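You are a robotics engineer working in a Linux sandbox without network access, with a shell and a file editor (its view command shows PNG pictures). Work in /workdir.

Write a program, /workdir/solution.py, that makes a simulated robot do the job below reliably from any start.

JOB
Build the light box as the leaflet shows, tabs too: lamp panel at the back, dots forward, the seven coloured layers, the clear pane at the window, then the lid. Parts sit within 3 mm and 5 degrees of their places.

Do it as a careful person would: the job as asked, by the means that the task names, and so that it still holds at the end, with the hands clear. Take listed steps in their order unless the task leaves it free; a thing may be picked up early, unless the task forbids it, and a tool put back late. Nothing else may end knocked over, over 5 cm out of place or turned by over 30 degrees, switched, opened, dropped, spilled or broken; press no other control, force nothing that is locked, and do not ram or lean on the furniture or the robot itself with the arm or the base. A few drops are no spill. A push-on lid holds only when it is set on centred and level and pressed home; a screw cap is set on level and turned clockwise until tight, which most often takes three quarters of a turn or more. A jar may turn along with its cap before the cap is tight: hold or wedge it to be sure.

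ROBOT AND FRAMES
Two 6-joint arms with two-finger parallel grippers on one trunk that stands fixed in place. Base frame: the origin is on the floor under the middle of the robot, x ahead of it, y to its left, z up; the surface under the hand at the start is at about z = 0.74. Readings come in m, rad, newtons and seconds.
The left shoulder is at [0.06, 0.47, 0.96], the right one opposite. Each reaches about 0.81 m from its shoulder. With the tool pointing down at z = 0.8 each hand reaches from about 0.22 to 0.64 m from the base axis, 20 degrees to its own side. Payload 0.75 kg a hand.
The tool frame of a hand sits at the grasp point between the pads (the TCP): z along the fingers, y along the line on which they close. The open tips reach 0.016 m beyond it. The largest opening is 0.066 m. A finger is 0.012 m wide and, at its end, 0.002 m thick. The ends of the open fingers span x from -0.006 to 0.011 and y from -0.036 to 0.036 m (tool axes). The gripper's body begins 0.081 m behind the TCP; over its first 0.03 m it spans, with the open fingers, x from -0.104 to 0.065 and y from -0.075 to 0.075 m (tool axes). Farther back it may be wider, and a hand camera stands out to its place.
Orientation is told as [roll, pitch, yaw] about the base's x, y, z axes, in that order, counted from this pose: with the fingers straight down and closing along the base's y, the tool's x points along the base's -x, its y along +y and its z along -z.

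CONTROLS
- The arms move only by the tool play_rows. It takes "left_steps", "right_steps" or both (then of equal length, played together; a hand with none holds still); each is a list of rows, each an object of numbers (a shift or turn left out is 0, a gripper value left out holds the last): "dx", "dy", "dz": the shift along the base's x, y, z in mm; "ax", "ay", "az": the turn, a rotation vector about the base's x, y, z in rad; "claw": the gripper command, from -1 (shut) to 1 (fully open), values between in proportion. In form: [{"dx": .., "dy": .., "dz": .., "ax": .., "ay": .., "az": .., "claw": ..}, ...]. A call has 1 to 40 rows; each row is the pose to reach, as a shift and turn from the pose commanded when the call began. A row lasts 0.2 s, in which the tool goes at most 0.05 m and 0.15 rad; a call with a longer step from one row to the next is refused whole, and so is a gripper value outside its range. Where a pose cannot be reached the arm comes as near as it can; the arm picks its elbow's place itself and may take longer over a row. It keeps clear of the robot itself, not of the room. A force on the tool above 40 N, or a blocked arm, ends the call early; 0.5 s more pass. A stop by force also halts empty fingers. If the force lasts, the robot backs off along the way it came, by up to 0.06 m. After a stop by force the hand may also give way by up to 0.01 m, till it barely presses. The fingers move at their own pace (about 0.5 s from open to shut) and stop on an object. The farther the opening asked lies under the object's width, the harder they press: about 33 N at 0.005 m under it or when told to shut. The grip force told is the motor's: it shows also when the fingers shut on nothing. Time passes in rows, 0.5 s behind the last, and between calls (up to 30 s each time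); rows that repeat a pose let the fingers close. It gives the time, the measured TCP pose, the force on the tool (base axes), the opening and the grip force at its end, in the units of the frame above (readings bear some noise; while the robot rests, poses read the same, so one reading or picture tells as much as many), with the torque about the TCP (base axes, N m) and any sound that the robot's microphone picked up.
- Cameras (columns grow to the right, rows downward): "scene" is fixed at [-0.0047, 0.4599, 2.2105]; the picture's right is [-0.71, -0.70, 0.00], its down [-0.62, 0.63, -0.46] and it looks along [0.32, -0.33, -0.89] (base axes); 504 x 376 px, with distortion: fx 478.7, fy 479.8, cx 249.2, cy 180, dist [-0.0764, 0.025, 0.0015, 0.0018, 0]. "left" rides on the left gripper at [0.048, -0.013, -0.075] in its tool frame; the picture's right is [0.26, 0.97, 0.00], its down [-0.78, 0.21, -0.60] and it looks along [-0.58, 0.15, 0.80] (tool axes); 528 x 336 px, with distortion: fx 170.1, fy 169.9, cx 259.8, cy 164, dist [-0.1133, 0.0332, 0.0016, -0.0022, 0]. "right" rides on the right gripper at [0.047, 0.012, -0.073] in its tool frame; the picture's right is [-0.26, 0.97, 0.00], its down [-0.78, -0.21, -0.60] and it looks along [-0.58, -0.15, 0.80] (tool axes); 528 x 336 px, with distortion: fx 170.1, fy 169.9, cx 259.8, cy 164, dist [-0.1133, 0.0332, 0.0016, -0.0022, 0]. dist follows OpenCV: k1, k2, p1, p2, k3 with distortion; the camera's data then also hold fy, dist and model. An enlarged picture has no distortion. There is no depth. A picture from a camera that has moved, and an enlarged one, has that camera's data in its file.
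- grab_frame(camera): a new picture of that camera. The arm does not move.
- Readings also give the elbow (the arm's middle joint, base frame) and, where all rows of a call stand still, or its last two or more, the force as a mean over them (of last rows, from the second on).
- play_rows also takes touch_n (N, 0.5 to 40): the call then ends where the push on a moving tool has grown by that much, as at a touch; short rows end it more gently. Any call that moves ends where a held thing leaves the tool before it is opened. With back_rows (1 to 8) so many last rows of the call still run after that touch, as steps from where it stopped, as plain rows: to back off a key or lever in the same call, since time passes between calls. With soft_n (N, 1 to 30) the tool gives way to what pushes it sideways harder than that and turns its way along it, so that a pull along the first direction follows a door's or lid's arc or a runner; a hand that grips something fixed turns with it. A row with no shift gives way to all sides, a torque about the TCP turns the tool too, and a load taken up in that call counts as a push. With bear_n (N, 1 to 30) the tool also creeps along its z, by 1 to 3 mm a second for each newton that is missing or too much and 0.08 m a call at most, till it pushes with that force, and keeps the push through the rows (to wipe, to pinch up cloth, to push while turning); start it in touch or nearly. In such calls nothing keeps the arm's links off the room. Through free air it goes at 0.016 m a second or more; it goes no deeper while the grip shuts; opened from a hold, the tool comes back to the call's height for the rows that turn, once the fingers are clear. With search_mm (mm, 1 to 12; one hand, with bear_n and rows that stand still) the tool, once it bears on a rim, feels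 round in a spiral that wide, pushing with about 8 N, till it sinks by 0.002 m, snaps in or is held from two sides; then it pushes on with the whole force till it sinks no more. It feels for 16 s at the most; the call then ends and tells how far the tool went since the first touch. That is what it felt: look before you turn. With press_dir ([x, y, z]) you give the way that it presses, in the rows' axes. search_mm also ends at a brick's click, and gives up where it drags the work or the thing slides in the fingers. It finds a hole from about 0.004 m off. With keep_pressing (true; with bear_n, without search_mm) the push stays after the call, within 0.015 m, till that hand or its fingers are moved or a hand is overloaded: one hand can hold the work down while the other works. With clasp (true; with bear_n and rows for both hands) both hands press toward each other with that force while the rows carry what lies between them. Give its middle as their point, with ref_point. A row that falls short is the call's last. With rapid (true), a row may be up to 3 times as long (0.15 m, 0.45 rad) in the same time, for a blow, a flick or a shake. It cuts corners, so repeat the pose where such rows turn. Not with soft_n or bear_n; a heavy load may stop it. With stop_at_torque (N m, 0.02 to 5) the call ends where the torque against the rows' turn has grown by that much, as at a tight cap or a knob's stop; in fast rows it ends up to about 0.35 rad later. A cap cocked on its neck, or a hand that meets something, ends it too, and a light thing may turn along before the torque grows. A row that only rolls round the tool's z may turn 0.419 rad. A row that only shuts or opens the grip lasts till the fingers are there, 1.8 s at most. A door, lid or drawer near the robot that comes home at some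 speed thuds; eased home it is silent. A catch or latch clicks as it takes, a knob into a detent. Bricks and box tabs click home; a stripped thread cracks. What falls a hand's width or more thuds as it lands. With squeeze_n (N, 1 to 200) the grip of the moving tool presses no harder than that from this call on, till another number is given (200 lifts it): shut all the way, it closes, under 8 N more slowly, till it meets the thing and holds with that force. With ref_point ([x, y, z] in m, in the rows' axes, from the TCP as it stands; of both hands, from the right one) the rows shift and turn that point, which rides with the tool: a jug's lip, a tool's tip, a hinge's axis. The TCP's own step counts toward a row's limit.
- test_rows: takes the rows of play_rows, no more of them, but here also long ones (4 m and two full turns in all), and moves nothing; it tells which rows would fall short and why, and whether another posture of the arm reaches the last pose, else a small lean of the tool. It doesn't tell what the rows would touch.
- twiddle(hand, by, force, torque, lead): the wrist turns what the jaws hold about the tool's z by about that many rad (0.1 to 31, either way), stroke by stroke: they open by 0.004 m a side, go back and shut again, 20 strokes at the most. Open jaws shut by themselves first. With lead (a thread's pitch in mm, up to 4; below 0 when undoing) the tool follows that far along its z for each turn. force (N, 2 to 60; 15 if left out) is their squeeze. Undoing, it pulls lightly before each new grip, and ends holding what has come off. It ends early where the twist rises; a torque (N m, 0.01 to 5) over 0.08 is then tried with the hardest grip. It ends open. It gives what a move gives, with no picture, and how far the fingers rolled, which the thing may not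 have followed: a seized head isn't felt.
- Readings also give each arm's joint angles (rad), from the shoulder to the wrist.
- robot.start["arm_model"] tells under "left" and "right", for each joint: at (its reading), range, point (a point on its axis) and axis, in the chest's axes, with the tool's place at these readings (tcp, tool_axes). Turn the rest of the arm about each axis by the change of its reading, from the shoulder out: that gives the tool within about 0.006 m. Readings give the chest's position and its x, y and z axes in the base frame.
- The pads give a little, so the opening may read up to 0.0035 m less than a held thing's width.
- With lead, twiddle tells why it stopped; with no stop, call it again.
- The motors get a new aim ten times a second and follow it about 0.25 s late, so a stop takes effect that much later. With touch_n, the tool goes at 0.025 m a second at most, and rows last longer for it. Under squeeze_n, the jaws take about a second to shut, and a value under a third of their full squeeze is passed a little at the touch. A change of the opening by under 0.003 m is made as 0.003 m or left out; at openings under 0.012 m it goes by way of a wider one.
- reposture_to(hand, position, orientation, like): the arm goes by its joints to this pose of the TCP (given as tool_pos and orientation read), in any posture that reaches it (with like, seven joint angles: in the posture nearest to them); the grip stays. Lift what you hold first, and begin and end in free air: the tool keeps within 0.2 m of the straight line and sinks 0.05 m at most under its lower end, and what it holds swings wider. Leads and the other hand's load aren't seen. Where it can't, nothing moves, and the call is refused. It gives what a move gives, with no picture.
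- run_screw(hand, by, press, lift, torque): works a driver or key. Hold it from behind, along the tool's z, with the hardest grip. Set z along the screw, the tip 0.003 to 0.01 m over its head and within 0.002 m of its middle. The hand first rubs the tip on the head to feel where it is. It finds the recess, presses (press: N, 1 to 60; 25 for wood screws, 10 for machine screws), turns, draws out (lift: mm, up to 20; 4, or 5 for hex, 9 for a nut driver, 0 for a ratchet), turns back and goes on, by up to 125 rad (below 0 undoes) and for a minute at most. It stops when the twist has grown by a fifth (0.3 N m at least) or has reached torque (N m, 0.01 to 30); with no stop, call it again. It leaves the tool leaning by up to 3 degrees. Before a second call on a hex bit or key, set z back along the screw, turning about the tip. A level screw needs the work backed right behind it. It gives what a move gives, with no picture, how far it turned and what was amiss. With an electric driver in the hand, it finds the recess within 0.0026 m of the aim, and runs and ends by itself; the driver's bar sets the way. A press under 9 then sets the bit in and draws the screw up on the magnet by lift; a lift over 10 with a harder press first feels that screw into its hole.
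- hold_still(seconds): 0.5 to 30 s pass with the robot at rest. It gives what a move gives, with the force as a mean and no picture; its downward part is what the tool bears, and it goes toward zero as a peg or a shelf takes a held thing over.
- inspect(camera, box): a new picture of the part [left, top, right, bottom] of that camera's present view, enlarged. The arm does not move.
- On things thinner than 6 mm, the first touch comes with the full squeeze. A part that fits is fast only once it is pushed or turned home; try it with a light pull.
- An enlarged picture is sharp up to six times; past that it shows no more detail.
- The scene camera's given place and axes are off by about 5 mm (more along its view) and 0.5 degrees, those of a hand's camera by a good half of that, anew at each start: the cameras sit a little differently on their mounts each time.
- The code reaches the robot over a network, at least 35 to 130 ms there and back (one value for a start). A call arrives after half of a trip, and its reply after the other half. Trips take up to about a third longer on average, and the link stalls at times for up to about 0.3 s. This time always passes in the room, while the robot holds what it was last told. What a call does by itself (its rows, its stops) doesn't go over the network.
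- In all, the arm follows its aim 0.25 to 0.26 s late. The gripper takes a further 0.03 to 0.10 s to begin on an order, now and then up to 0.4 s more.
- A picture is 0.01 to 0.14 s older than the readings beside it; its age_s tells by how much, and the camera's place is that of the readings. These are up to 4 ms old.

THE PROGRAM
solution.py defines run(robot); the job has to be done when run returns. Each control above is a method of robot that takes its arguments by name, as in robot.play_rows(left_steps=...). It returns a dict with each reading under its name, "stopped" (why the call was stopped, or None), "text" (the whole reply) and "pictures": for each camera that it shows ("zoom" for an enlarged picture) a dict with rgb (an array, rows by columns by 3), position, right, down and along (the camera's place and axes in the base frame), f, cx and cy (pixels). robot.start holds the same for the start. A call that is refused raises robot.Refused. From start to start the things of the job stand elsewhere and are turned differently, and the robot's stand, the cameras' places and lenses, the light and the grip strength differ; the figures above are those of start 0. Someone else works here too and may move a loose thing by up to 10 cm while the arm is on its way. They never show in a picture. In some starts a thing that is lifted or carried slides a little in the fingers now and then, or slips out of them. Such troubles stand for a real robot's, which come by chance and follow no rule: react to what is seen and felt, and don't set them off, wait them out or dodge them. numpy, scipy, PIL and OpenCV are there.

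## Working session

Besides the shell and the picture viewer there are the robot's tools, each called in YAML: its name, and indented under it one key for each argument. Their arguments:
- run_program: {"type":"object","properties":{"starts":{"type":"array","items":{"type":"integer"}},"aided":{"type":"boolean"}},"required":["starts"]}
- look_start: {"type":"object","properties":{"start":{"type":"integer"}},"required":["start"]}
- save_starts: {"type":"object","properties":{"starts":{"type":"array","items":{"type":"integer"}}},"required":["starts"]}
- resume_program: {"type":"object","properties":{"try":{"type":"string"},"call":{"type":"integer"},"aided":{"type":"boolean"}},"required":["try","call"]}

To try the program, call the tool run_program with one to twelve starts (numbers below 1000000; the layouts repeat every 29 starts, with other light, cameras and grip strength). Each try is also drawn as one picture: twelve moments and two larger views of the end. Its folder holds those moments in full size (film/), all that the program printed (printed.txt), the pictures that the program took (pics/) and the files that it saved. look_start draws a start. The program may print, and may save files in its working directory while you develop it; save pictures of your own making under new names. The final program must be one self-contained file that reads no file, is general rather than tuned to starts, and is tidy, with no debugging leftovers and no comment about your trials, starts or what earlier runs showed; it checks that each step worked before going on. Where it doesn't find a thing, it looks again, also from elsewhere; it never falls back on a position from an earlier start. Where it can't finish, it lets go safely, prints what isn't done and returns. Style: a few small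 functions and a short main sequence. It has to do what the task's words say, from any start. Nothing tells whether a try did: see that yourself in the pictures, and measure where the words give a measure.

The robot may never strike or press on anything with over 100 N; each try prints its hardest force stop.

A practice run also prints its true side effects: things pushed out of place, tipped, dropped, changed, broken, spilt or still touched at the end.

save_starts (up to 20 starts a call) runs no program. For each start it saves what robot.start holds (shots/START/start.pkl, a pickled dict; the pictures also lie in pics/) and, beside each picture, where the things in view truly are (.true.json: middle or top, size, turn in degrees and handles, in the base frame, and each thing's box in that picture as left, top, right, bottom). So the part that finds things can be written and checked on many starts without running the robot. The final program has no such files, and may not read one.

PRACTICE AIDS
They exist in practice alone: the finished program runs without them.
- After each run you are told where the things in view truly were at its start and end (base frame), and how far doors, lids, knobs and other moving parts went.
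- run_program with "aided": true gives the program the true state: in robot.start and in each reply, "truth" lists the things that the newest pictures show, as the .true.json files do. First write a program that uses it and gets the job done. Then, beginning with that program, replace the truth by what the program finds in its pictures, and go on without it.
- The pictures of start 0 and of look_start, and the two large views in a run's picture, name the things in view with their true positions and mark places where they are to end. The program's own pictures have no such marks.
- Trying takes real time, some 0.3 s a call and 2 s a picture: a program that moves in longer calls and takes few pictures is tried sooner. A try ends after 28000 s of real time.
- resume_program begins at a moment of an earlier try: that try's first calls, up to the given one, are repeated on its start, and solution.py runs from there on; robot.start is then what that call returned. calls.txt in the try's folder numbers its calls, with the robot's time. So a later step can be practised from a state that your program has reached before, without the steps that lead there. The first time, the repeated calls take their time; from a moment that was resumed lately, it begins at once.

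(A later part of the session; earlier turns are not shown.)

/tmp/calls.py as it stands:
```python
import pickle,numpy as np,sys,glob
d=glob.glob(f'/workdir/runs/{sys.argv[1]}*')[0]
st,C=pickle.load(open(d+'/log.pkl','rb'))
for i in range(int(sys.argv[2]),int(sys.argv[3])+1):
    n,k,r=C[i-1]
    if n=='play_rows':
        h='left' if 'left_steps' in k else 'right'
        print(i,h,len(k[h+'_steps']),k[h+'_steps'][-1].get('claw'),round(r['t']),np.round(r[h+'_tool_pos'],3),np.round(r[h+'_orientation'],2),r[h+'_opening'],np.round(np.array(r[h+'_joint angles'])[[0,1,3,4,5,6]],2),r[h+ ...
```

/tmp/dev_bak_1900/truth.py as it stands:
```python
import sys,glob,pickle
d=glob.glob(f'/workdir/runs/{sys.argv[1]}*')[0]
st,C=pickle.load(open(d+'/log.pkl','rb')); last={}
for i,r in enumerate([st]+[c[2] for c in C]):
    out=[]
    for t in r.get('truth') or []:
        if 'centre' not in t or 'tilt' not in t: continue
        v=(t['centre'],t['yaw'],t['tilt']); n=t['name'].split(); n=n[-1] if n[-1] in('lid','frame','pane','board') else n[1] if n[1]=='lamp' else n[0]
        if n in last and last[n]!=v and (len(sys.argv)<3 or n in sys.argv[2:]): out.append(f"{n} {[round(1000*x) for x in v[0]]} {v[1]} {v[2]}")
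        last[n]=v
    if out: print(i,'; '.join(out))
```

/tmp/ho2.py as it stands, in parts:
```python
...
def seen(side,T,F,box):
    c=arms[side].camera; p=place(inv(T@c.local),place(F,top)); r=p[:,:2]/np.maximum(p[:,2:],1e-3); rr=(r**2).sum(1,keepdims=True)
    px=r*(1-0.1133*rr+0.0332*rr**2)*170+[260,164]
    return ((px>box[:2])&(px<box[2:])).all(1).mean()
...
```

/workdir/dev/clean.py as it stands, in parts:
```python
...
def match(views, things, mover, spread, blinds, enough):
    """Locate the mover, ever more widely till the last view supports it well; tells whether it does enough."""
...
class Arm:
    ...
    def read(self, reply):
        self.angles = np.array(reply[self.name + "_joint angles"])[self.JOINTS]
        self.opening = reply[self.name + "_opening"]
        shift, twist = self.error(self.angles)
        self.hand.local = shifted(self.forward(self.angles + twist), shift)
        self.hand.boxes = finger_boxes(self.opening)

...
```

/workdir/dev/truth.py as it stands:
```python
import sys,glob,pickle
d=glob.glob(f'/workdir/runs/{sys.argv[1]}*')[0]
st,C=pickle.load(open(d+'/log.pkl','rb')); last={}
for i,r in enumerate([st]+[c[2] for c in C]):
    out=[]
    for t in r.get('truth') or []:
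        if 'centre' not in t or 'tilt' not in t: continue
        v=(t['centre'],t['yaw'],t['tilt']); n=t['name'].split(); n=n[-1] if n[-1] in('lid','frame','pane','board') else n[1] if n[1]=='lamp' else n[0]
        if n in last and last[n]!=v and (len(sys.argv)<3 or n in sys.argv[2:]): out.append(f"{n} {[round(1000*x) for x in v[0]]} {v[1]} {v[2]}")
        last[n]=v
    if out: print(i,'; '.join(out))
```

```bash
cd /workdir; python dev/events.py 04 03 2>&1 | cut -c1-220; grep "grip " runs/048_start306/notes.txt | cut -c1-120; python dev/truth.py 048_start306 orange | head -12; python /tmp/calls.py 048_start306 80 95 | cut -c1-120
```

```text
030_start125 lid@351 move1 t+6 d134 tilt11 | lid@352 move2 t+10 d276 tilt11
030_start132 lid@356 move1 t+5 d127 tilt8 | lid@357 move2 t+9 d283 tilt8 | lid@384 move3 t+11 d-8 tilt5
031_start116 purpl@234 move1 t+2 d4 tilt9
031_start149 lid@410 move4 t+22 d1 tilt30 | lid@418 move7 t+38 d-10 tilt32 | lid@424 move8 t+52 d9 tilt57 | lid@502 move4 t+12 d1 tilt30
033_start174 teal@248 move8 t+24 d2 tilt31 | teal@263 move13 t+53 d1 tilt31
033_start176 yello@140 move8 t+21 d2 tilt31 | purpl@311 move8 t+26 d2 tilt32
033_start179 orang@118 move9 t+27 d-9 tilt30 | orang@126 move10 t+43 d9 tilt6 | green@219 move4 t+22 d-2 tilt30 | teal@295 move10 t+27 d-9 tilt33 | teal@303 move11 t+42 d9 tilt13 | lid@497 move1 t+2 d45 tilt0 | lid@501 m
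033_start180 white@60 move15 t+42 d12 tilt31 | white@68 move16 t+59 d-10 tilt3 | pink@126 move11 t+40 d-9 tilt31 | pink@131 move12 t+52 d8 tilt4 | yello@237 move11 t+35 d10 tilt31 | yello@245 move12 t+51 d-11 tilt4 | yel
033_start182 pink@76 move6 t+27 d-6 tilt30 | blue@276 move9 t+35 d-7 tilt30 | blue@297 move16 t+69 d-6 tilt29
033_start184 yello@140 move9 t+23 d-6 tilt33 | green@200 move10 t+36 d-3 tilt35 | clear@383 move6 t+26 d-4 tilt33 | lid@446 move1 t+2 d43 tilt0 | lid@451 move2 t+8 d171 tilt0 | lid@452 move3 t+12 d331 tilt0 | lid@530 mov
033_start186 orang@129 move8 t+23 d-6 tilt32 | yello@176 move2 t+4 d14 tilt33 | yello@211 move6 t+35 d3 tilt30 | purpl@367 move12 t+37 d-6 tilt33 | lid@485 move10 t+38 d1 tilt20 | lid@500 move15 t+71 d0 tilt20 | lid@515 
033_start192 white@33 move6 t+16 d-4 tilt31 | blue@275 move4 t+22 d-11 tilt30 | blue@280 move5 t+33 d10 tilt5 | clear@407 move8 t+31 d-10 tilt30 | clear@411 move9 t+41 d9 tilt5 | lid@553 move2 t+11 d11 tilt2
034_start174 teal@217 move9 t+28 d1 tilt31 | teal@245 move18 t+70 d1 tilt31 | teal@260 move23 t+98 d1 tilt32 | teal@273 move27 t+125 d1 tilt32 | teal@286 move31 t+152 d2 tilt31
034_start175 white@33 move6 t+17 d-6 tilt32
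034_start181 white@37 move8 t+21 d-0 tilt32 | pink@97 move9 t+33 d-6 tilt31 | yello@193 move6 t+15 d0 tilt31 | lid@462 move6 t+31 d-4 tilt7
034_start183 orang@102 move8 t+25 d0 tilt34 | yello@155 move9 t+23 d0 tilt35 | yello@179 move14 t+61 d0 tilt34 | green@236 move8 t+31 d7 tilt31 | green@240 move9 t+41 d-7 tilt5 | lid@449 move5 t+25 d5 tilt16 | lid@464 mo
034_start187 white@37 move8 t+22 d4 tilt31 | pink@98 move9 t+34 d-2 tilt31
034_start190 white@35 move8 t+23 d8 tilt34 | white@74 move3 t+25 d-10 tilt31 | white@79 move4 t+36 d9 tilt8 | white@89 move7 t+51 d-10 tilt35 | white@93 move8 t+61 d10 tilt8 | white@119 move3 t+18 d7 tilt35 | white@127 m
040_start200 pink@87 move3 t+11 d0 tilt25 | orang@154 move3 t+10 d-0 tilt17 | yello@203 move3 t+11 d-1 tilt34 | green@274 move3 t+11 d1 tilt10 | teal@319 move3 t+11 d-0 tilt30 | blue@381 move3 t+11 d-0 tilt32 | purpl@454
040_start205 pink@84 move3 t+10 d-4 tilt24 | orang@152 move3 t+11 d-0 tilt18 | yello@201 move3 t+12 d1 tilt33 | green@277 move3 t+10 d-1 tilt10 | teal@318 move3 t+12 d1 tilt29 | blue@391 move3 t+11 d-5 tilt32 | purpl@458
040_start221 pink@90 move3 t+10 d-4 tilt24 | orang@155 move3 t+11 d0 tilt25 | yello@223 move3 t+7 d-2 tilt31 | green@293 move3 t+10 d-1 tilt13 | teal@345 move3 t+7 d1 tilt29 | blue@409 move3 t+11 d-5 tilt32 | blue@451 mo
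041_start200 white@30 move3 t+8 d-0 tilt21 | orang@180 move3 t+10 d1 tilt10 | yello@210 move3 t+6 d-0 tilt14 | green@261 move3 t+6 d1 tilt8 | teal@313 move3 t+6 d0 tilt17 | blue@362 move3 t+6 d0 tilt20 | purpl@429 move3 
041_start221 white@26 move3 t+8 d-1 tilt19 | pink@75 move3 t+7 d-6 tilt32 | orang@140 move3 t+12 d-1 tilt26 | yello@208 move3 t+6 d-0 tilt18 | green@262 move3 t+6 d-3 tilt20 | teal@324 move3 t+11 d-0 tilt22 | blue@397 mo
041_start225 white@29 move3 t+8 d2 tilt17 | green@72 move1 t+2 d13 tilt0 | green@73 move2 t+3 d125 tilt0 | green@75 move3 t+6 d27 tilt0 | green@78 move4 t+10 d62 tilt0 | orang@137 move3 t+11 d1 tilt13 | yello@172 move3 t
041_start234 white@27 move3 t+7 d1 tilt11 | pink@63 move3 t+11 d-1 tilt10 | orang@109 move3 t+6 d2 tilt28 | yello@176 move3 t+6 d1 tilt20 | green@240 move1 t+2 d1 tilt15 | green@241 move2 t+3 d0 tilt23 | green@243 move3 
042_start186 lid@166 move68 t+162 d19 tilt3 | lid@167 move69 t+164 d43 tilt3 | lid@173 move70 t+174 d40 tilt3 | lid@174 move71 t+177 d379 tilt3
043_start201 white@23 move1 t+2 d7 tilt1 | white@24 move2 t+5 d130 tilt0 | white@25 move3 t+11 d200 tilt0 | pink@83 move2 t+4 d86 tilt33 | pink@88 move3 t+13 d25 tilt33 | pink@89 move4 t+18 d161 tilt33
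043_start202 pink@121 move3 t+8 d2 tilt28 | orang@189 move3 t+10 d-1 tilt14 | yello@238 move3 t+10 d-1 tilt8 | green@289 move3 t+6 d-0 tilt21 | blue@452 move3 t+11 d-0 tilt12 | purpl@491 move3 t+12 d-2 tilt34 | clear@578
043_start203 white@26 move3 t+8 d2 tilt19 | orang@128 move3 t+11 d2 tilt26 | yello@190 move3 t+6 d3 tilt15 | green@266 move3 t+6 d1 tilt11 | teal@296 move3 t+11 d1 tilt10 | purpl@367 move3 t+11 d1 tilt27 | clear@429 move
043_start204 white@26 move3 t+8 d-1 tilt11 | pink@75 move3 t+6 d-1 tilt22 | orang@141 move3 t+10 d-1 tilt13 | yello@195 move3 t+10 d-2 tilt13 | green@256 move3 t+6 d-1 tilt19 | teal@318 move3 t+10 d-0 tilt21 | blue@455 m
043_start206 pink@62 move3 t+12 d0 tilt32 | orang@124 move3 t+10 d1 tilt28 | yello@224 move3 t+7 d1 tilt13 | teal@330 move3 t+10 d0 tilt19 | blue@412 move3 t+11 d-1 tilt26 | purpl@476 move3 t+10 d0 tilt16 | clear@560 mov
043_start250 white@26 move3 t+7 d-1 tilt10 | white@39 move9 t+23 d-2 tilt10 | orang@153 move3 t+6 d-0 tilt10 | green@221 move3 t+11 d-6 tilt31 | teal@301 move3 t+8 d-1 tilt30 | blue@368 move3 t+10 d-3 tilt25 | purpl@430 
044_start201 white@26 move3 t+8 d-0 tilt15 | pink@75 move3 t+6 d-1 tilt8 | orang@106 move3 t+10 d-0 tilt8 | yello@140 move3 t+6 d0 tilt19 | green@215 move3 t+11 d-0 tilt19 | teal@281 move3 t+11 d-1 tilt29 | teal@301 move
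044_start202 white@44 move3 t+8 d-2 tilt8 | pink@118 move3 t+8 d1 tilt28 | orang@187 move3 t+10 d-0 tilt14 | yello@246 move3 t+10 d-2 tilt8 | green@277 move3 t+11 d1 tilt21 | blue@406 move3 t+11 d-1 tilt11 | purpl@445 mo
044_start207 white@26 move3 t+7 d3 tilt19 | orang@122 move3 t+11 d2 tilt26 | yello@190 move3 t+6 d2 tilt14 | green@266 move3 t+6 d0 tilt11 | teal@297 move3 t+11 d-0 tilt9 | blue@333 move3 t+11 d0 tilt8 | purpl@368 move3 
044_start221 white@26 move3 t+8 d-1 tilt19 | pink@78 move3 t+6 d-6 tilt32 | orang@141 move3 t+11 d-1 tilt25 | orang@168 move3 t+22 d-0 tilt13 | yello@222 move3 t+6 d-1 tilt20 | green@290 move3 t+10 d-3 tilt22 | teal@356 
044_start254 white@26 move3 t+8 d1 tilt18 | green@73 move1 t+2 d11 tilt0 | green@74 move2 t+4 d123 tilt0 | green@76 move3 t+7 d34 tilt0 | green@80 move4 t+11 d66 tilt0 | pink@123 move4 t+28 d-4 tilt7 | orang@173 move3 t+
045_start210 lid@363 move2 t+12 d14 tilt2
045_start213 yello@122 move1 t+2 d6 tilt9 | lid@351 move2 t+11 d8 tilt1
045_start214 teal@203 move1 t+2 d5 tilt8 | lid@351 move2 t+11 d9 tilt1
045_start215 white@42 move5 t+34 d2 tilt45
046_start196 lid@458 move27 t+86 d-36 tilt10 | lid@465 move29 t+102 d34 tilt7
048_start306 orang@109 move1 t+2 d3 tilt10
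[27] grip lamp  False [-0.  -0.4 -3.2  5.9 14.4  4.9] [0.9]
[60] grip pink  True [ 10.6  -0.5   3.8   5.7 111.5   1.2] [0.96]
[114] grip orang False [  3.4   0.6   7.2  -4.9 173.3  -4.8] [0.97]
[147] grip yello False [ 2.1  0.2 -1.4  1.1  3.9 -4.5] [0.98]
[183] grip green False [-1.  -0.4 -2.9 -2.1  1.8 -0.2] [0.97]
[216] grip teal  False [-0.1  0.7 -2.9  2.2  4.1 -9.3] [1.0]
[249] grip blue  False [-0.8  0.5 -2.4  5.9 -8.4  0.5] [1.0]
[279] grip purpl False [ 1.5  0.2 -2.9 -0.1  2.4 -2.8] [1.0]
[309] grip clear False [ 0.5 -2.8 -1.6 33.5 -5.4 -2. ] [0.97]
55 orange [530, 235, 801] -90.0 0
108 orange [531, 235, 802] -90.0 0
109 orange [530, 241, 813] -90.0 10
110 orange [530, 241, 961] -90.0 10
111 orange [531, 241, 961] -90.0 10
112 orange [515, 80, 964] -90.0 10
115 orange [517, 80, 965] -89.0 10
116 orange [518, 41, 920] -90.0 9
119 orange [520, 33, 918] -89.0 0
120 orange [514, 29, 902] -90.0 0
123 orange [516, 30, 902] -90.0 0
126 orange [516, 30, 886] -90.0 0
81 left 4 None 106 [0.523 0.09  0.944] [ 0.07 -0.82 -1.64] 0.001 [ 0.47  0.64  1.22  0.86  1.02 -1.52] [0.2632, 0.367, 1
82 left 9 None 108 [0.523 0.093 0.923] [ 0.06 -0.82 -1.63] 0.001 [ 0.46  0.66  1.25  0.89  0.99 -1.57] [0.2671, 0.3672, 
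85 left 7 None 111 [0.524 0.095 0.926] [ 0.07 -0.82 -1.64] 0.001 [ 0.46  0.66  1.25  0.89  1.   -1.57] [0.2671, 0.3672, 
88 left 7 None 113 [0.526 0.096 0.926] [ 0.07 -0.82 -1.64] 0.001 [ 0.46  0.66  1.24  0.88  1.   -1.56] [0.268, 0.3667, 1
91 left 6 None 115 [0.525 0.095 0.907] [ 0.06 -0.83 -1.63] 0.001 [ 0.46  0.69  1.26  0.92  0.97 -1.61] [0.272, 0.365, 1.
94 left 10 None 118 [0.524 0.095 0.859] [ 0.06 -0.82 -1.64] 0.001 [ 0.46  0.76  1.3   0.97  0.91 -1.72] [0.2839, 0.359, 
95 left 3 -0.7 120 [0.523 0.094 0.858] [ 0.06 -0.82 -1.63] 0.0097 [ 0.46  0.76  1.3   0.97  0.91 -1.71] [0.2838, 0.358, 
```

```bash
cd /workdir; python - <<'E'
import re,glob,numpy as np
np.set_printoptions(precision=1,suppress=True,linewidth=200)
allr=[]
for f in sorted(sum((glob.glob(f'/workdir/runs/{a}*/notes.txt') for a in ('031','032','035','036','037','038','039','042','045','046','048')),[])):
    txt=open(f).read()
    if 'INDUCE' in txt: continue
    last=None; out=[]; seen=set()
    for l in txt.splitlines():
        m=re.match(r'\[(\d+)\] rack \[([^\]]*)\] ([\d.]+) ([\d.]+)$',l)
        if m: last=np.array(m[2].split(),float)
        m=re.match(r'\[(\d+)\] grip (\w+) +(True|False) \[([^\]]*)\]',l)
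        if m and m[2] not in seen:
            seen.add(m[2]); v=np.array(m[4].split(),float); allr.append(np.r_[v,last])
            if abs(v[4])>30 or np.hypot(v[0],v[2])>5: out.append(f"\n     {m[2]}@{m[1]} {v[[0,2,4]]} pre {last}")
    print(f.split('/')[-2],len(seen),*out) if out else None
a=np.array(allr); print(len(a)); print(a[:,6:].mean(0),a[:,6:].std(0)); print(np.percentile(a[:,4],[1,10,50,90,95,99]))
E
```

```text
031_start116 9 
     yello@119 [-0.7 -0.4 55.2] pre [-0.2 -0.5 -0.1 -0.  -7.5 -5.6] 
     teal@180 [-1.1 -0.6 65.9] pre [-2.  -0.6 -0.8  4.2  2.  -4. ] 
     purpl@238 [  3.6   3.4 150.2] pre [ 0.8 -1.4  1.6  0.7 -8.5 -1.3]
032_start164 9 
     teal@205 [-1.1  3.6 74.6] pre [ 1.6  3.1  0.9 -2.8  3.   6.7] 
     blue@237 [-0.  -2.9 60.5] pre [-0.5  1.4 -1.1 -4.8 -2.1  2.7]
036_start24 9 
     green@166 [-0.4  0.2 43.5] pre [-1.1  0.   0.1  0.   2.8  0.7]
038_start24 5 
     green@3 [  8.9  16.4 860.8] pre [-1.1  0.   0.1  0.   2.8  0.7]
039_start24 5 
     green@3 [  9.8  15.2 853.6] pre [-1.1  0.   0.1  0.   2.8  0.7]
045_start208 9 
     lamp@28 [10.9  9.7 22.5] pre [-1.  -0.5 -0.5  8.6  1.8 -0.6] 
     green@182 [ 0.5  0.6 70.7] pre [ 0.6 -0.2  1.6 -6.9 -3.2  0.1]
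045_start212 9 
     lamp@27 [-0.5 -2.  80.7] pre [ 0.8 -2.2 -0.9 -2.9 -0.7 -5.9] 
     purpl@269 [-0.8 -0.9 42.6] pre [-1.8 -0.2 -0.6 -1.  -2.1 -1.4]
045_start213 9 
     orang@95 [-1.9  3.4 75.2] pre [1.  1.9 0.1 1.9 3.3 2. ] 
     yello@127 [  4.4   7.8 150.6] pre [-0.6  2.7  0.1  0.8  2.9  1.4] 
     green@163 [-0.6 -1.1 58.9] pre [-0.2  0.6 -1.1 -9.9 -5.3  2.4]
045_start214 9 
     orang@99 [-1.2  1.5 89.9] pre [-0.3  0.7  0.1  0.6  4.4  6.4] 
     teal@208 [  1.5   5.7 148.2] pre [ 1.8  0.6  0.7 -1.3 -3.3  0.5]
045_start215 9 
     lamp@27 [  10.9   18.7 1420.3] pre [-1.3 -2.9 -0.5  1.1  0.2 -2.8]
048_start306 9 
     pink@60 [ 10.6   3.8 111.5] pre [-0.9  1.5  0.  -5.4  1.2  0.7] 
     orang@114 [  3.4   7.2 173.3] pre [ 0.8  1.8 -0.8  0.6  4.5  6.7]
244
[-0.2  0.1 -0.  -1.  -0.5  0.2] [1.1 1.4 1.  4.  4.3 4.6]
[-17.9  -8.3  -1.4  15.2  70.  561.1]
```

```bash
cd /workdir; cat > solution.py <<'E'
def show(r):
    for t in r.get("truth") or []:
        if "orange" in t["name"]: print(round(r["t"],1), t.get("centre"), t.get("yaw"), t.get("tilt"), r["left_tool_pos"], r["left_opening"], r["left_grip_force"], r["left_ft_force"], r.get("stopped"))
def run(robot):
    show(robot.start)
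    show(robot.inspect(camera="left", box=[100,0,428,208]))
    show(robot.hold_still(seconds=2))
    show(robot.inspect(camera="left", box=[100,0,428,208]))
    for k in range(6):
        show(robot.play_rows(left_steps=[{"dz":10},{"dz":20}]))
        robot.inspect(camera="left", box=[100,0,428,208])
E
```

```text
(no output)
```

resume_program:
  try: "047_start306"
  call: 88
  aided: true

```text
start 306: the program crashed; ended at 116 s after 1 calls; force stops 0; side effects: scene orange is still touched; picture: runs/049_start306/film.png
truly, at the start (base frame, m): clear pane middle [0.432, -0.175, 0.801], turned -90.0 degrees; purple landscape layer middle [0.492, 0.235, 0.801], turned -90.0 degrees; blue landscape layer middle [0.465, -0.175, 0.801], turned -90.0 degrees; teal landscape layer middle [0.452, 0.235, 0.801], turned -90.0 degrees; green landscape layer middle [0.502, -0.175, 0.801], turned -90.0 degrees; yellow landscape layer middle [0.572, 0.235, 0.801], turned -90.0 degrees; orange landscape layer middle [0.532, 0.235, 0.801], turned -90.0 degrees; pink landscape layer middle [0.537, -0.175, 0.801], turned -90.0 degrees; white lamp panel middle [0.612, 0.235, 0.801], turned -90.0 degrees; wooden light box lid middle [0.667, -0.171, 0.776], turned -63.0 degrees; white light box frame middle [0.495, 0.03, 0.794], turned -90.0 degrees; slate project board middle [0.565, 0.03, 0.755], turned -90.0 degrees; teal box lid flap middle [0.6, 0.914, 0.741], turned to 0.0 degrees (shut 90.0, open 0.0)
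truly, at the end (base frame, m): clear pane middle [0.432, -0.175, 0.801], turned -90.0 degrees; purple landscape layer middle [0.492, 0.235, 0.801], turned -90.0 degrees; blue landscape layer middle [0.465, -0.175, 0.801], turned -90.0 degrees; teal landscape layer middle [0.45, 0.235, 0.801], turned -90.0 degrees; green landscape layer middle [0.5, -0.175, 0.801], turned -90.0 degrees; yellow landscape layer middle [0.57, 0.235, 0.801], turned -90.0 degrees; orange landscape layer middle [0.528, 0.235, 0.833], turned -90.0 degrees; pink landscape layer middle [0.528, 0.03, 0.809], turned -90.0 degrees; white lamp panel middle [0.539, 0.03, 0.809], turned -90.0 degrees; wooden light box lid middle [0.667, -0.171, 0.776], turned -63.0 degrees; white light box frame middle [0.495, 0.03, 0.794], turned -90.0 degrees; slate project board middle [0.565, 0.03, 0.755], turned -90.0 degrees; light box leaflet middle [0.882, 0.034, 0.873], turned -89.0 degrees
truly, parts that move: teal box lid flap turns from 90 (shut) to 0 (open) degrees: 0 at the start, 0 to 0 on the way, 0 at the end
116.4 [0.528, 0.235, 0.832] -90.0 1 [0.5236, 0.2984, 0.8521] 0.001 29.1 [-1.2, -0.4, -6.8] None
Traceback (most recent call last):
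  File "solution.py", line 6, in run
    show(robot.inspect(camera="left", box=[100,0,428,208]))
    ~~~~^^^^^^^^^^^^^^^^^^^^^^^^^^^^^^^^^^^^^^^^^^^^^^^^^^^
  File "solution.py", line 3, in show
    if "orange" in t["name"]: print(round(r["t"],1), t.get("centre"), t.get("yaw"), t.get("tilt"), r["left_tool_pos"], r["left_opening"], r["left_grip_force"], r["left_ft_force"], r.get("stopped"))
                                          ~^^^^^
KeyError: 't'
```

```bash
cd /workdir; cat > solution.py <<'E'
def show(r):
    for t in r.get("truth") or []:
        if "orange" in t["name"]: print(r.get("t"), t.get("centre"), t.get("yaw"), t.get("tilt"), r.get("left_tool_pos"), r.get("left_opening"), r.get("left_grip_force"), r.get("stopped"))
def run(robot):
    show(robot.start)
    for k in range(5):
        show(robot.play_rows(left_steps=[{"dz":30}]))
    show(robot.hold_still(seconds=1))
E
```

```text
(no output)
```

resume_program:
  try: "047_start306"
  call: 88
  aided: true

```text
start 306: the program ran to its end; ended at 122 s after 6 calls; force stops 0; side effects: scene orange is still touched; picture: runs/050_start306/film.png
truly, at the start (base frame, m): clear pane middle [0.432, -0.175, 0.801], turned -90.0 degrees; purple landscape layer middle [0.492, 0.235, 0.801], turned -90.0 degrees; blue landscape layer middle [0.465, -0.175, 0.801], turned -90.0 degrees; teal landscape layer middle [0.452, 0.235, 0.801], turned -90.0 degrees; green landscape layer middle [0.502, -0.175, 0.801], turned -90.0 degrees; yellow landscape layer middle [0.572, 0.235, 0.801], turned -90.0 degrees; orange landscape layer middle [0.532, 0.235, 0.801], turned -90.0 degrees; pink landscape layer middle [0.537, -0.175, 0.801], turned -90.0 degrees; white lamp panel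 middle [0.612, 0.235, 0.801], turned -90.0 degrees; wooden light box lid middle [0.667, -0.171, 0.776], turned -63.0 degrees; white light box frame middle [0.495, 0.03, 0.794], turned -90.0 degrees; slate project board middle [0.565, 0.03, 0.755], turned -90.0 degrees; teal box lid flap middle [0.6, 0.914, 0.741], turned to 0.0 degrees (shut 90.0, open 0.0)
truly, at the end (base frame, m): clear pane middle [0.432, -0.175, 0.801], turned -90.0 degrees; purple landscape layer middle [0.492, 0.235, 0.801], turned -90.0 degrees; blue landscape layer middle [0.465, -0.175, 0.801], turned -90.0 degrees; teal landscape layer middle [0.45, 0.235, 0.801], turned -90.0 degrees; green landscape layer middle [0.5, -0.175, 0.801], turned -90.0 degrees; yellow landscape layer middle [0.57, 0.235, 0.801], turned -90.0 degrees; orange landscape layer middle [0.532, 0.256, 0.941], turned -91.0 degrees; pink landscape layer middle [0.528, 0.03, 0.809], turned -90.0 degrees; white lamp panel middle [0.539, 0.03, 0.809], turned -90.0 degrees; wooden light box lid middle [0.667, -0.171, 0.776], turned -63.0 degrees; white light box frame middle [0.495, 0.03, 0.794], turned -90.0 degrees; slate project board middle [0.565, 0.03, 0.755], turned -90.0 degrees; light box leaflet middle [0.882, 0.034, 0.873], turned -89.0 degrees
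truly, parts that move: teal box lid flap turns from 90 (shut) to 0 (open) degrees: 0 at the start, 0 to 0 on the way, 0 at the end
116.4 [0.528, 0.235, 0.832] -90.0 1 [0.5236, 0.2984, 0.8521] 0.001 29.1 None
117.2 [0.529, 0.235, 0.862] -91.0 1 [0.5248, 0.298, 0.8819] 0.001 29.3 None
117.9 [0.53, 0.243, 0.87] -91.0 20 [0.527, 0.2978, 0.9124] 0.0022 0.9 None
118.7 [0.531, 0.255, 0.881] -91.0 37 [0.5285, 0.2978, 0.9416] 0.001 29.3 None
119.4 [0.531, 0.255, 0.91] -91.0 37 [0.5289, 0.2976, 0.9708] 0.001 29.7 None
120.2 [0.531, 0.256, 0.94] -91.0 37 [0.5301, 0.2975, 1.0013] 0.001 28.5 None
121.7 [0.532, 0.256, 0.941] -91.0 37 [0.5301, 0.2977, 1.0023] 0.001 29.2 None
```

```bash
cd /workdir; cat > /tmp/exp_deep.py <<'E'
def show(r):
    for t in r.get("truth") or []:
        if "orange" in t["name"]: print(r.get("t"), t.get("centre"), t.get("yaw"), t.get("tilt"), r.get("left_tool_pos"), r.get("left_opening"), r.get("left_grip_force"), r.get("stopped"))
def run(robot):
    show(robot.start)
    if DEEP: show(robot.play_rows(left_steps=[{"dz":-DEEP}]*2))
    show(robot.play_rows(left_steps=[{"claw":-1}]*3))
    show(robot.play_rows(left_steps=[{"dz":z} for z in (10,20,30,36,36)]))
    show(robot.play_rows(left_steps=[{"dz":z} for z in (30,60,90,120,148,148)]))
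    show(robot.hold_still(seconds=1))
    show(robot.play_rows(left_steps=[{"dy":-z} for z in (30,60,90,120,148,148)]))
E
(echo "DEEP=14"; cat /tmp/exp_deep.py) > solution.py
```

```text
(no output)
```

resume_program:
  try: "047_start306"
  call: 86
  aided: true

```text
start 306: the program ran to its end; ended at 122 s after 6 calls; force stops 0; side effects: scene orange is still touched; picture: runs/051_start306/film.png
truly, at the start (base frame, m): clear pane middle [0.432, -0.175, 0.801], turned -90.0 degrees; purple landscape layer middle [0.492, 0.235, 0.801], turned -90.0 degrees; blue landscape layer middle [0.465, -0.175, 0.801], turned -90.0 degrees; teal landscape layer middle [0.452, 0.235, 0.801], turned -90.0 degrees; green landscape layer middle [0.502, -0.175, 0.801], turned -90.0 degrees; yellow landscape layer middle [0.572, 0.235, 0.801], turned -90.0 degrees; orange landscape layer middle [0.532, 0.235, 0.801], turned -90.0 degrees; pink landscape layer middle [0.537, -0.175, 0.801], turned -90.0 degrees; white lamp panel middle [0.612, 0.235, 0.801], turned -90.0 degrees; wooden light box lid middle [0.667, -0.171, 0.776], turned -63.0 degrees; white light box frame middle [0.495, 0.03, 0.794], turned -90.0 degrees; slate project board middle [0.565, 0.03, 0.755], turned -90.0 degrees; teal box lid flap middle [0.6, 0.914, 0.741], turned to 0.0 degrees (shut 90.0, open 0.0)
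truly, at the end (base frame, m): clear pane middle [0.432, -0.175, 0.801], turned -90.0 degrees; purple landscape layer middle [0.492, 0.235, 0.801], turned -90.0 degrees; blue landscape layer middle [0.465, -0.175, 0.801], turned -90.0 degrees; teal landscape layer middle [0.45, 0.235, 0.801], turned -90.0 degrees; green landscape layer middle [0.5, -0.175, 0.801], turned -90.0 degrees; yellow landscape layer middle [0.57, 0.235, 0.801], turned -90.0 degrees; orange landscape layer middle [0.527, 0.134, 0.913], turned -89.0 degrees; pink landscape layer middle [0.528, 0.03, 0.809], turned -90.0 degrees; white lamp panel middle [0.539, 0.03, 0.809], turned -90.0 degrees; wooden light box lid middle [0.667, -0.171, 0.776], turned -63.0 degrees; white light box frame middle [0.495, 0.03, 0.794], turned -90.0 degrees; slate project board middle [0.565, 0.03, 0.755], turned -90.0 degrees; light box leaflet middle [0.882, 0.034, 0.873], turned -89.0 degrees
truly, parts that move: teal box lid flap turns from 90 (shut) to 0 (open) degrees: 0 at the start, 0 to 0 on the way, 0 at the end
112.8 [0.53, 0.235, 0.801] -90.0 0 [0.5227, 0.2985, 0.821] 0.021 0.0 None
113.8 [0.53, 0.235, 0.801] -90.0 0 [0.5228, 0.2987, 0.8069] 0.021 0.1 None
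115.1 [0.529, 0.235, 0.802] -90.0 1 [0.5236, 0.2984, 0.8069] 0.001 29.0 None
116.7 [0.527, 0.236, 0.824] -90.0 0 [0.5222, 0.2997, 0.8297] 0.001 29.1 None
118.4 [0.531, 0.28, 0.902] -90.0 71 [0.5287, 0.2984, 0.9768] 0.0008 29.4 None
120.0 [0.531, 0.28, 0.903] -90.0 71 [0.5285, 0.2984, 0.9775] 0.0008 29.1 None
121.7 [0.527, 0.134, 0.913] -89.0 72 [0.5248, 0.1495, 0.9883] 0.0008 29.0 None
```

```bash
cd /workdir; (echo "DEEP=0.5"; cat /tmp/exp_deep.py) > solution.py
```

```text
(no output)
```

resume_program:
  try: "047_start306"
  call: 86
  aided: true

```text
start 306: the program ran to its end; ended at 122 s after 6 calls; force stops 0; side effects: scene orange is still touched; picture: runs/052_start306/film.png
truly, at the start (base frame, m): clear pane middle [0.432, -0.175, 0.801], turned -90.0 degrees; purple landscape layer middle [0.492, 0.235, 0.801], turned -90.0 degrees; blue landscape layer middle [0.465, -0.175, 0.801], turned -90.0 degrees; teal landscape layer middle [0.452, 0.235, 0.801], turned -90.0 degrees; green landscape layer middle [0.502, -0.175, 0.801], turned -90.0 degrees; yellow landscape layer middle [0.572, 0.235, 0.801], turned -90.0 degrees; orange landscape layer middle [0.532, 0.235, 0.801], turned -90.0 degrees; pink landscape layer middle [0.537, -0.175, 0.801], turned -90.0 degrees; white lamp panel middle [0.612, 0.235, 0.801], turned -90.0 degrees; wooden light box lid middle [0.667, -0.171, 0.776], turned -63.0 degrees; white light box frame middle [0.495, 0.03, 0.794], turned -90.0 degrees; slate project board middle [0.565, 0.03, 0.755], turned -90.0 degrees; teal box lid flap middle [0.6, 0.914, 0.741], turned to 0.0 degrees (shut 90.0, open 0.0)
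truly, at the end (base frame, m): clear pane middle [0.432, -0.175, 0.801], turned -90.0 degrees; purple landscape layer middle [0.492, 0.235, 0.801], turned -90.0 degrees; blue landscape layer middle [0.465, -0.175, 0.801], turned -90.0 degrees; teal landscape layer middle [0.45, 0.235, 0.801], turned -90.0 degrees; green landscape layer middle [0.5, -0.175, 0.801], turned -90.0 degrees; yellow landscape layer middle [0.57, 0.235, 0.801], turned -90.0 degrees; orange landscape layer middle [0.525, 0.114, 0.934], turned -92.0 degrees; pink landscape layer middle [0.528, 0.03, 0.809], turned -90.0 degrees; white lamp panel middle [0.539, 0.03, 0.809], turned -90.0 degrees; wooden light box lid middle [0.667, -0.171, 0.776], turned -63.0 degrees; white light box frame middle [0.495, 0.03, 0.794], turned -90.0 degrees; slate project board middle [0.565, 0.03, 0.755], turned -90.0 degrees; light box leaflet middle [0.882, 0.034, 0.873], turned -89.0 degrees
truly, parts that move: teal box lid flap turns from 90 (shut) to 0 (open) degrees: 0 at the start, 0 to 0 on the way, 0 at the end
112.8 [0.53, 0.235, 0.801] -90.0 0 [0.5228, 0.2986, 0.8209] 0.021 0.0 None
113.8 [0.53, 0.235, 0.801] -90.0 0 [0.523, 0.2985, 0.821] 0.021 0.1 None
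115.1 [0.53, 0.235, 0.801] -90.0 1 [0.524, 0.2984, 0.8206] 0.001 29.0 None
116.7 [0.527, 0.236, 0.824] -90.0 1 [0.5228, 0.2994, 0.8432] 0.001 29.3 None
118.4 [0.529, 0.261, 0.924] -92.0 41 [0.5295, 0.2983, 0.9907] 0.001 28.9 None
120.0 [0.53, 0.261, 0.925] -92.0 41 [0.5297, 0.2983, 0.9915] 0.001 28.5 None
121.7 [0.525, 0.114, 0.934] -92.0 42 [0.5251, 0.1493, 1.0023] 0.001 29.4 None
```

```bash
cd /workdir; cat > /tmp/exp_deep.py <<'E'
import numpy as np
def state(r):
    t=[t for t in r.get("truth") or [] if "orange" in t["name"]][0]
    return np.array(t["centre"][1:])*1000, t["tilt"], np.array(r["left_tool_pos"][1:])*1000
def run(robot):
    c0,_,h0=state(robot.start)
    def show(r):
        c,a,h=state(r); a=np.radians(a); R=np.array([[np.cos(a),np.sin(a)],[-np.sin(a),np.cos(a)]])
        tcp=R@(h-h0+c0+[65,26.5]-c)+[0,53.5]; tip=tcp+R@[-12.2,-10.3]
        print(r["t"],round(np.degrees(a)),"tcp",tcp.round(0),"tip",tip.round(0),r["left_opening"],r["left_grip_force"],r.get("stopped"))
    robot.play_rows(left_steps=[{"dy":DY,"dz":DZ}]*2)
    show(robot.play_rows(left_steps=[{"claw":-1}]*3))
    show(robot.play_rows(left_steps=[{"dz":z} for z in (10,20,30,36,36)]))
    show(robot.play_rows(left_steps=[{"dz":z} for z in (30,60,90,120,148,148)]))
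    show(robot.play_rows(left_steps=[{"dy":-z} for z in (30,60,90,120,148,148)]))
E
(echo "DY,DZ=-16,2"; cat /tmp/exp_deep.py) > solution.py
```

```text
(no output)
```

resume_program:
  try: "047_start306"
  call: 86
  aided: true

```text
start 306: the program ran to its end; ended at 120 s after 5 calls; force stops 0; side effects: scene orange is still touched; picture: runs/053_start306/film.png
truly, at the start (base frame, m): clear pane middle [0.432, -0.175, 0.801], turned -90.0 degrees; purple landscape layer middle [0.492, 0.235, 0.801], turned -90.0 degrees; blue landscape layer middle [0.465, -0.175, 0.801], turned -90.0 degrees; teal landscape layer middle [0.452, 0.235, 0.801], turned -90.0 degrees; green landscape layer middle [0.502, -0.175, 0.801], turned -90.0 degrees; yellow landscape layer middle [0.572, 0.235, 0.801], turned -90.0 degrees; orange landscape layer middle [0.532, 0.235, 0.801], turned -90.0 degrees; pink landscape layer middle [0.537, -0.175, 0.801], turned -90.0 degrees; white lamp panel middle [0.612, 0.235, 0.801], turned -90.0 degrees; wooden light box lid middle [0.667, -0.171, 0.776], turned -63.0 degrees; white light box frame middle [0.495, 0.03, 0.794], turned -90.0 degrees; slate project board middle [0.565, 0.03, 0.755], turned -90.0 degrees; teal box lid flap middle [0.6, 0.914, 0.741], turned to 0.0 degrees (shut 90.0, open 0.0)
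truly, at the end (base frame, m): clear pane middle [0.432, -0.175, 0.801], turned -90.0 degrees; purple landscape layer middle [0.492, 0.235, 0.801], turned -90.0 degrees; blue landscape layer middle [0.465, -0.175, 0.801], turned -90.0 degrees; teal landscape layer middle [0.45, 0.235, 0.801], turned -90.0 degrees; green landscape layer middle [0.5, -0.175, 0.801], turned -90.0 degrees; yellow landscape layer middle [0.57, 0.235, 0.801], turned -90.0 degrees; orange landscape layer middle [0.527, 0.089, 0.981], turned -91.0 degrees; pink landscape layer middle [0.528, 0.03, 0.809], turned -90.0 degrees; white lamp panel middle [0.539, 0.03, 0.809], turned -90.0 degrees; wooden light box lid middle [0.667, -0.171, 0.776], turned -63.0 degrees; white light box frame middle [0.495, 0.03, 0.794], turned -90.0 degrees; slate project board middle [0.565, 0.03, 0.755], turned -90.0 degrees; light box leaflet middle [0.882, 0.034, 0.873], turned -89.0 degrees
truly, parts that move: teal box lid flap turns from 90 (shut) to 0 (open) degrees: 0 at the start, 0 to 0 on the way, 0 at the end
115.1 2 tcp [49. 78.] tip [37. 68.] 0.0008 29.1 None
116.7 3 tcp [50. 77.] tip [37. 68.] 0.0008 28.8 None
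118.4 3 tcp [48. 79.] tip [35. 69.] 0.0008 28.8 None
120.2 4 tcp [48. 80.] tip [35. 70.] 0.0008 29.3 None
```

```bash
cd /workdir; sed -i 's/^    show(robot.play_rows(left_steps=\[{"dz":z} for z in (30,60,90,120,148,148)\]))/    for _ in range(7): show(robot.play_rows(left_steps=[{"dz":21}]))/' /tmp/exp_deep.py; (echo "DY,DZ=-12,3"; cat /tmp/exp_deep.py) > solution.py
```

```text
(no output)
```

resume_program:
  try: "047_start306"
  call: 86
  aided: true

```text
start 306: the program ran to its end; ended at 124 s after 11 calls; force stops 0; side effects: scene orange is still touched; picture: runs/054_start306/film.png
truly, at the start (base frame, m): clear pane middle [0.432, -0.175, 0.801], turned -90.0 degrees; purple landscape layer middle [0.492, 0.235, 0.801], turned -90.0 degrees; blue landscape layer middle [0.465, -0.175, 0.801], turned -90.0 degrees; teal landscape layer middle [0.452, 0.235, 0.801], turned -90.0 degrees; green landscape layer middle [0.502, -0.175, 0.801], turned -90.0 degrees; yellow landscape layer middle [0.572, 0.235, 0.801], turned -90.0 degrees; orange landscape layer middle [0.532, 0.235, 0.801], turned -90.0 degrees; pink landscape layer middle [0.537, -0.175, 0.801], turned -90.0 degrees; white lamp panel middle [0.612, 0.235, 0.801], turned -90.0 degrees; wooden light box lid middle [0.667, -0.171, 0.776], turned -63.0 degrees; white light box frame middle [0.495, 0.03, 0.794], turned -90.0 degrees; slate project board middle [0.565, 0.03, 0.755], turned -90.0 degrees; teal box lid flap middle [0.6, 0.914, 0.741], turned to 0.0 degrees (shut 90.0, open 0.0)
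truly, at the end (base frame, m): clear pane middle [0.432, -0.175, 0.801], turned -90.0 degrees; purple landscape layer middle [0.492, 0.235, 0.801], turned -90.0 degrees; blue landscape layer middle [0.465, -0.175, 0.801], turned -90.0 degrees; teal landscape layer middle [0.45, 0.235, 0.801], turned -90.0 degrees; green landscape layer middle [0.5, -0.175, 0.801], turned -90.0 degrees; yellow landscape layer middle [0.57, 0.235, 0.801], turned -90.0 degrees; orange landscape layer middle [0.528, 0.089, 0.983], turned -91.0 degrees; pink landscape layer middle [0.528, 0.03, 0.809], turned -90.0 degrees; white lamp panel middle [0.539, 0.03, 0.809], turned -90.0 degrees; wooden light box lid middle [0.667, -0.171, 0.776], turned -63.0 degrees; white light box frame middle [0.495, 0.03, 0.794], turned -90.0 degrees; slate project board middle [0.565, 0.03, 0.755], turned -90.0 degrees; light box leaflet middle [0.882, 0.034, 0.873], turned -89.0 degrees
truly, parts that move: teal box lid flap turns from 90 (shut) to 0 (open) degrees: 0 at the start, 0 to 0 on the way, 0 at the end
115.1 1 tcp [53. 79.] tip [41. 69.] 0.0003 29.1 None
116.7 2 tcp [53. 77.] tip [41. 67.] 0.0 27.6 None
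117.4 2 tcp [53. 78.] tip [41. 68.] 0.0 27.6 None
118.2 1 tcp [53. 78.] tip [40. 68.] 0.0 27.3 None
118.9 1 tcp [53. 78.] tip [40. 68.] 0.0 27.3 None
119.8 1 tcp [51. 79.] tip [39. 69.] 0.0 27.6 None
120.5 1 tcp [51. 79.] tip [39. 69.] 0.0 27.6 None
121.3 1 tcp [51. 79.] tip [39. 69.] 0.0 27.3 None
122.0 1 tcp [51. 79.] tip [39. 69.] 0.0 27.2 None
123.8 2 tcp [51. 80.] tip [38. 70.] 0.0 27.7 None
```

```bash
cd /workdir; grep -n "rack\|grip " runs/046_start215/notes.txt | sed -n 9,16p | cut -c1-100; cat > solution.py <<'E'
import numpy as np
def state(r):
    t=[t for t in r.get("truth") or [] if "orange" in t["name"]][0]
    return np.array(t["centre"][1:])*1000, t["tilt"], np.array(r["left_tool_pos"][1:])*1000
def run(robot):
    c0,_,h0=state(robot.start); at=np.array([65.,80.]); r=robot.start
    for y,z in ((65,80),(60,80),(60,84),(55,80),(55,84),(55,88),(50,80),(50,84),(50,88),(45,84),(65,70),(65,80)):
        for _ in range(2):
            c,a,h=state(r); now=h-h0+c0+[65,26.5]-c+[0,53.5]; d=np.array([y,z])-now
            r=robot.play_rows(left_steps=[{"dy":float(d[0]),"dz":float(d[1])}]*2)
        c,a,h=state(r); now=h-h0+c0+[65,26.5]-c+[0,53.5]
        o=robot.play_rows(left_steps=[{"claw":-1}]*3,squeeze_n=200)["left_opening"]
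        r=robot.play_rows(left_steps=[{"dz":8},{"dz":16},{"dz":22},{"dz":22}]); out=[state(r)[1]]
        for f in (3,2,1):
            r=robot.play_rows(left_steps=[{"claw":-1}]*6,squeeze_n=f); out.append((state(r)[1],r["left_grip_force"],r["left_opening"]))
        print(now.round(0),o,out)
        robot.play_rows(left_steps=[{"dz":-8},{"dz":-16},{"dz":-16}])
        r=robot.play_rows(left_steps=[{"claw":-0.35}]*3,squeeze_n=200)
E
```

```text
51:[55] rack [-0.1  1.6  0.3 -5.9  2.8  9. ] 0.67 0.71
54:[64] grip pink  False [ 1.1  0.3 -1.2 -1.  -4.8 -1.4] [1.0]
59:[83] rack [-22.6  30.2  87.6   4.   29.4  40.1] 0.89 0.95
60:[85] rack [-1.  19.7 17.8  4.1 -1.5 -3.6] 0.88 0.87
61:[87] rack [  0.9  -0.5   1.4  -7.2 -12.6  -1. ] 0.9 0.89
64:[96] grip orang False [ 2.1  1.1  0.3 -3.1  4.4 -8.7] [1.0]
71:[121] rack [-26.7  22.2  89.   -2.3   9.8  -4.5] 0.9 0.92
72:[123] rack [ -0.6  18.9  19.5   3.1 -10.5  -7.9] 0.89 0.84
```

resume_program:
  try: "046_start215"
  call: 87
  aided: true

```text
start 215: the program ran to its end; ended at 283 s after 108 calls; force stops 0; side effects: none; picture: runs/055_start215/film.png
truly, at the start (base frame, m): clear pane middle [0.432, -0.175, 0.801], turned -90.0 degrees; purple landscape layer middle [0.492, 0.235, 0.801], turned -90.0 degrees; blue landscape layer middle [0.465, -0.175, 0.801], turned -90.0 degrees; teal landscape layer middle [0.452, 0.235, 0.801], turned -90.0 degrees; green landscape layer middle [0.502, -0.175, 0.801], turned -90.0 degrees; yellow landscape layer middle [0.572, 0.235, 0.801], turned -90.0 degrees; orange landscape layer middle [0.532, 0.235, 0.801], turned -90.0 degrees; pink landscape layer middle [0.537, -0.175, 0.801], turned -90.0 degrees; white lamp panel middle [0.612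, 0.235, 0.801], turned -90.0 degrees; wooden light box lid middle [0.633, -0.085, 0.776], turned 88.0 degrees; white light box frame middle [0.495, 0.03, 0.794], turned -90.0 degrees; teal box lid flap middle [0.6, 0.914, 0.741], turned to 0.0 degrees (shut 90.0, open 0.0)
truly, at the end (base frame, m): clear pane middle [0.43, -0.175, 0.801], turned -90.0 degrees; purple landscape layer middle [0.49, 0.235, 0.801], turned -90.0 degrees; blue landscape layer middle [0.465, -0.175, 0.801], turned -90.0 degrees; teal landscape layer middle [0.45, 0.235, 0.801], turned -90.0 degrees; green landscape layer middle [0.5, -0.175, 0.801], turned -90.0 degrees; yellow landscape layer middle [0.57, 0.235, 0.801], turned -90.0 degrees; orange landscape layer middle [0.53, 0.237, 0.801], turned -90.0 degrees; pink landscape layer middle [0.528, 0.03, 0.809], turned -90.0 degrees; white lamp panel middle [0.539, 0.03, 0.809], turned -90.0 degrees; wooden light box lid middle [0.633, -0.085, 0.776], turned 88.0 degrees; white light box frame middle [0.495, 0.03, 0.794], turned -90.0 degrees; slate project board middle [0.565, 0.03, 0.755], turned -90.0 degrees; light box leaflet middle [0.853, 0.072, 0.873], turned -92.0 degrees
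truly, parts that move: teal box lid flap turns from 90 (shut) to 0 (open) degrees: 0 at the start, 0 to 0 on the way, 0 at the end
[65. 80.] 0.0014 [1, (1, 4.1, 0.0018), (1, 3.3, 0.0018), (1, 2.6, 0.0018)]
[60. 80.] 0.0011 [1, (1, 3.2, 0.0018), (1, 3.3, 0.0018), (1, 2.8, 0.0018)]
[59. 84.] 0.0011 [1, (1, 3.7, 0.0018), (1, 3.7, 0.0018), (1, 2.9, 0.0018)]
[55. 79.] 0.0007 [1, (1, 22.0, 0.0007), (1, 22.3, 0.0007), (1, 21.9, 0.0007)]
[55. 84.] 0.0011 [1, (1, 3.8, 0.0018), (1, 1.9, 0.0018), (1, 2.2, 0.0018)]
[54. 87.] 0.0011 [1, (2, 21.9, 0.0011), (2, 21.7, 0.0011), (1, 22.1, 0.0011)]
[50. 80.] 0.0007 [1, (1, 22.0, 0.0007), (1, 22.0, 0.0007), (1, 21.6, 0.0007)]
[49. 83.] 0.0007 [1, (1, 22.1, 0.0007), (1, 21.9, 0.0007), (1, 22.2, 0.0007)]
[50. 89.] 0.0011 [2, (2, 3.8, 0.0018), (2, 3.5, 0.0018), (2, 2.4, 0.0018)]
[46. 84.] 0.0007 [1, (1, 21.8, 0.0007), (1, 21.9, 0.0007), (1, 21.7, 0.0007)]
[65. 69.] 0.0011 [1, (1, 21.9, 0.0011), (1, 22.5, 0.0011), (1, 22.4, 0.0011)]
[64. 74.] 0.0011 [1, (1, 22.1, 0.0011), (1, 22.0, 0.0011), (1, 22.4, 0.0011)]
```

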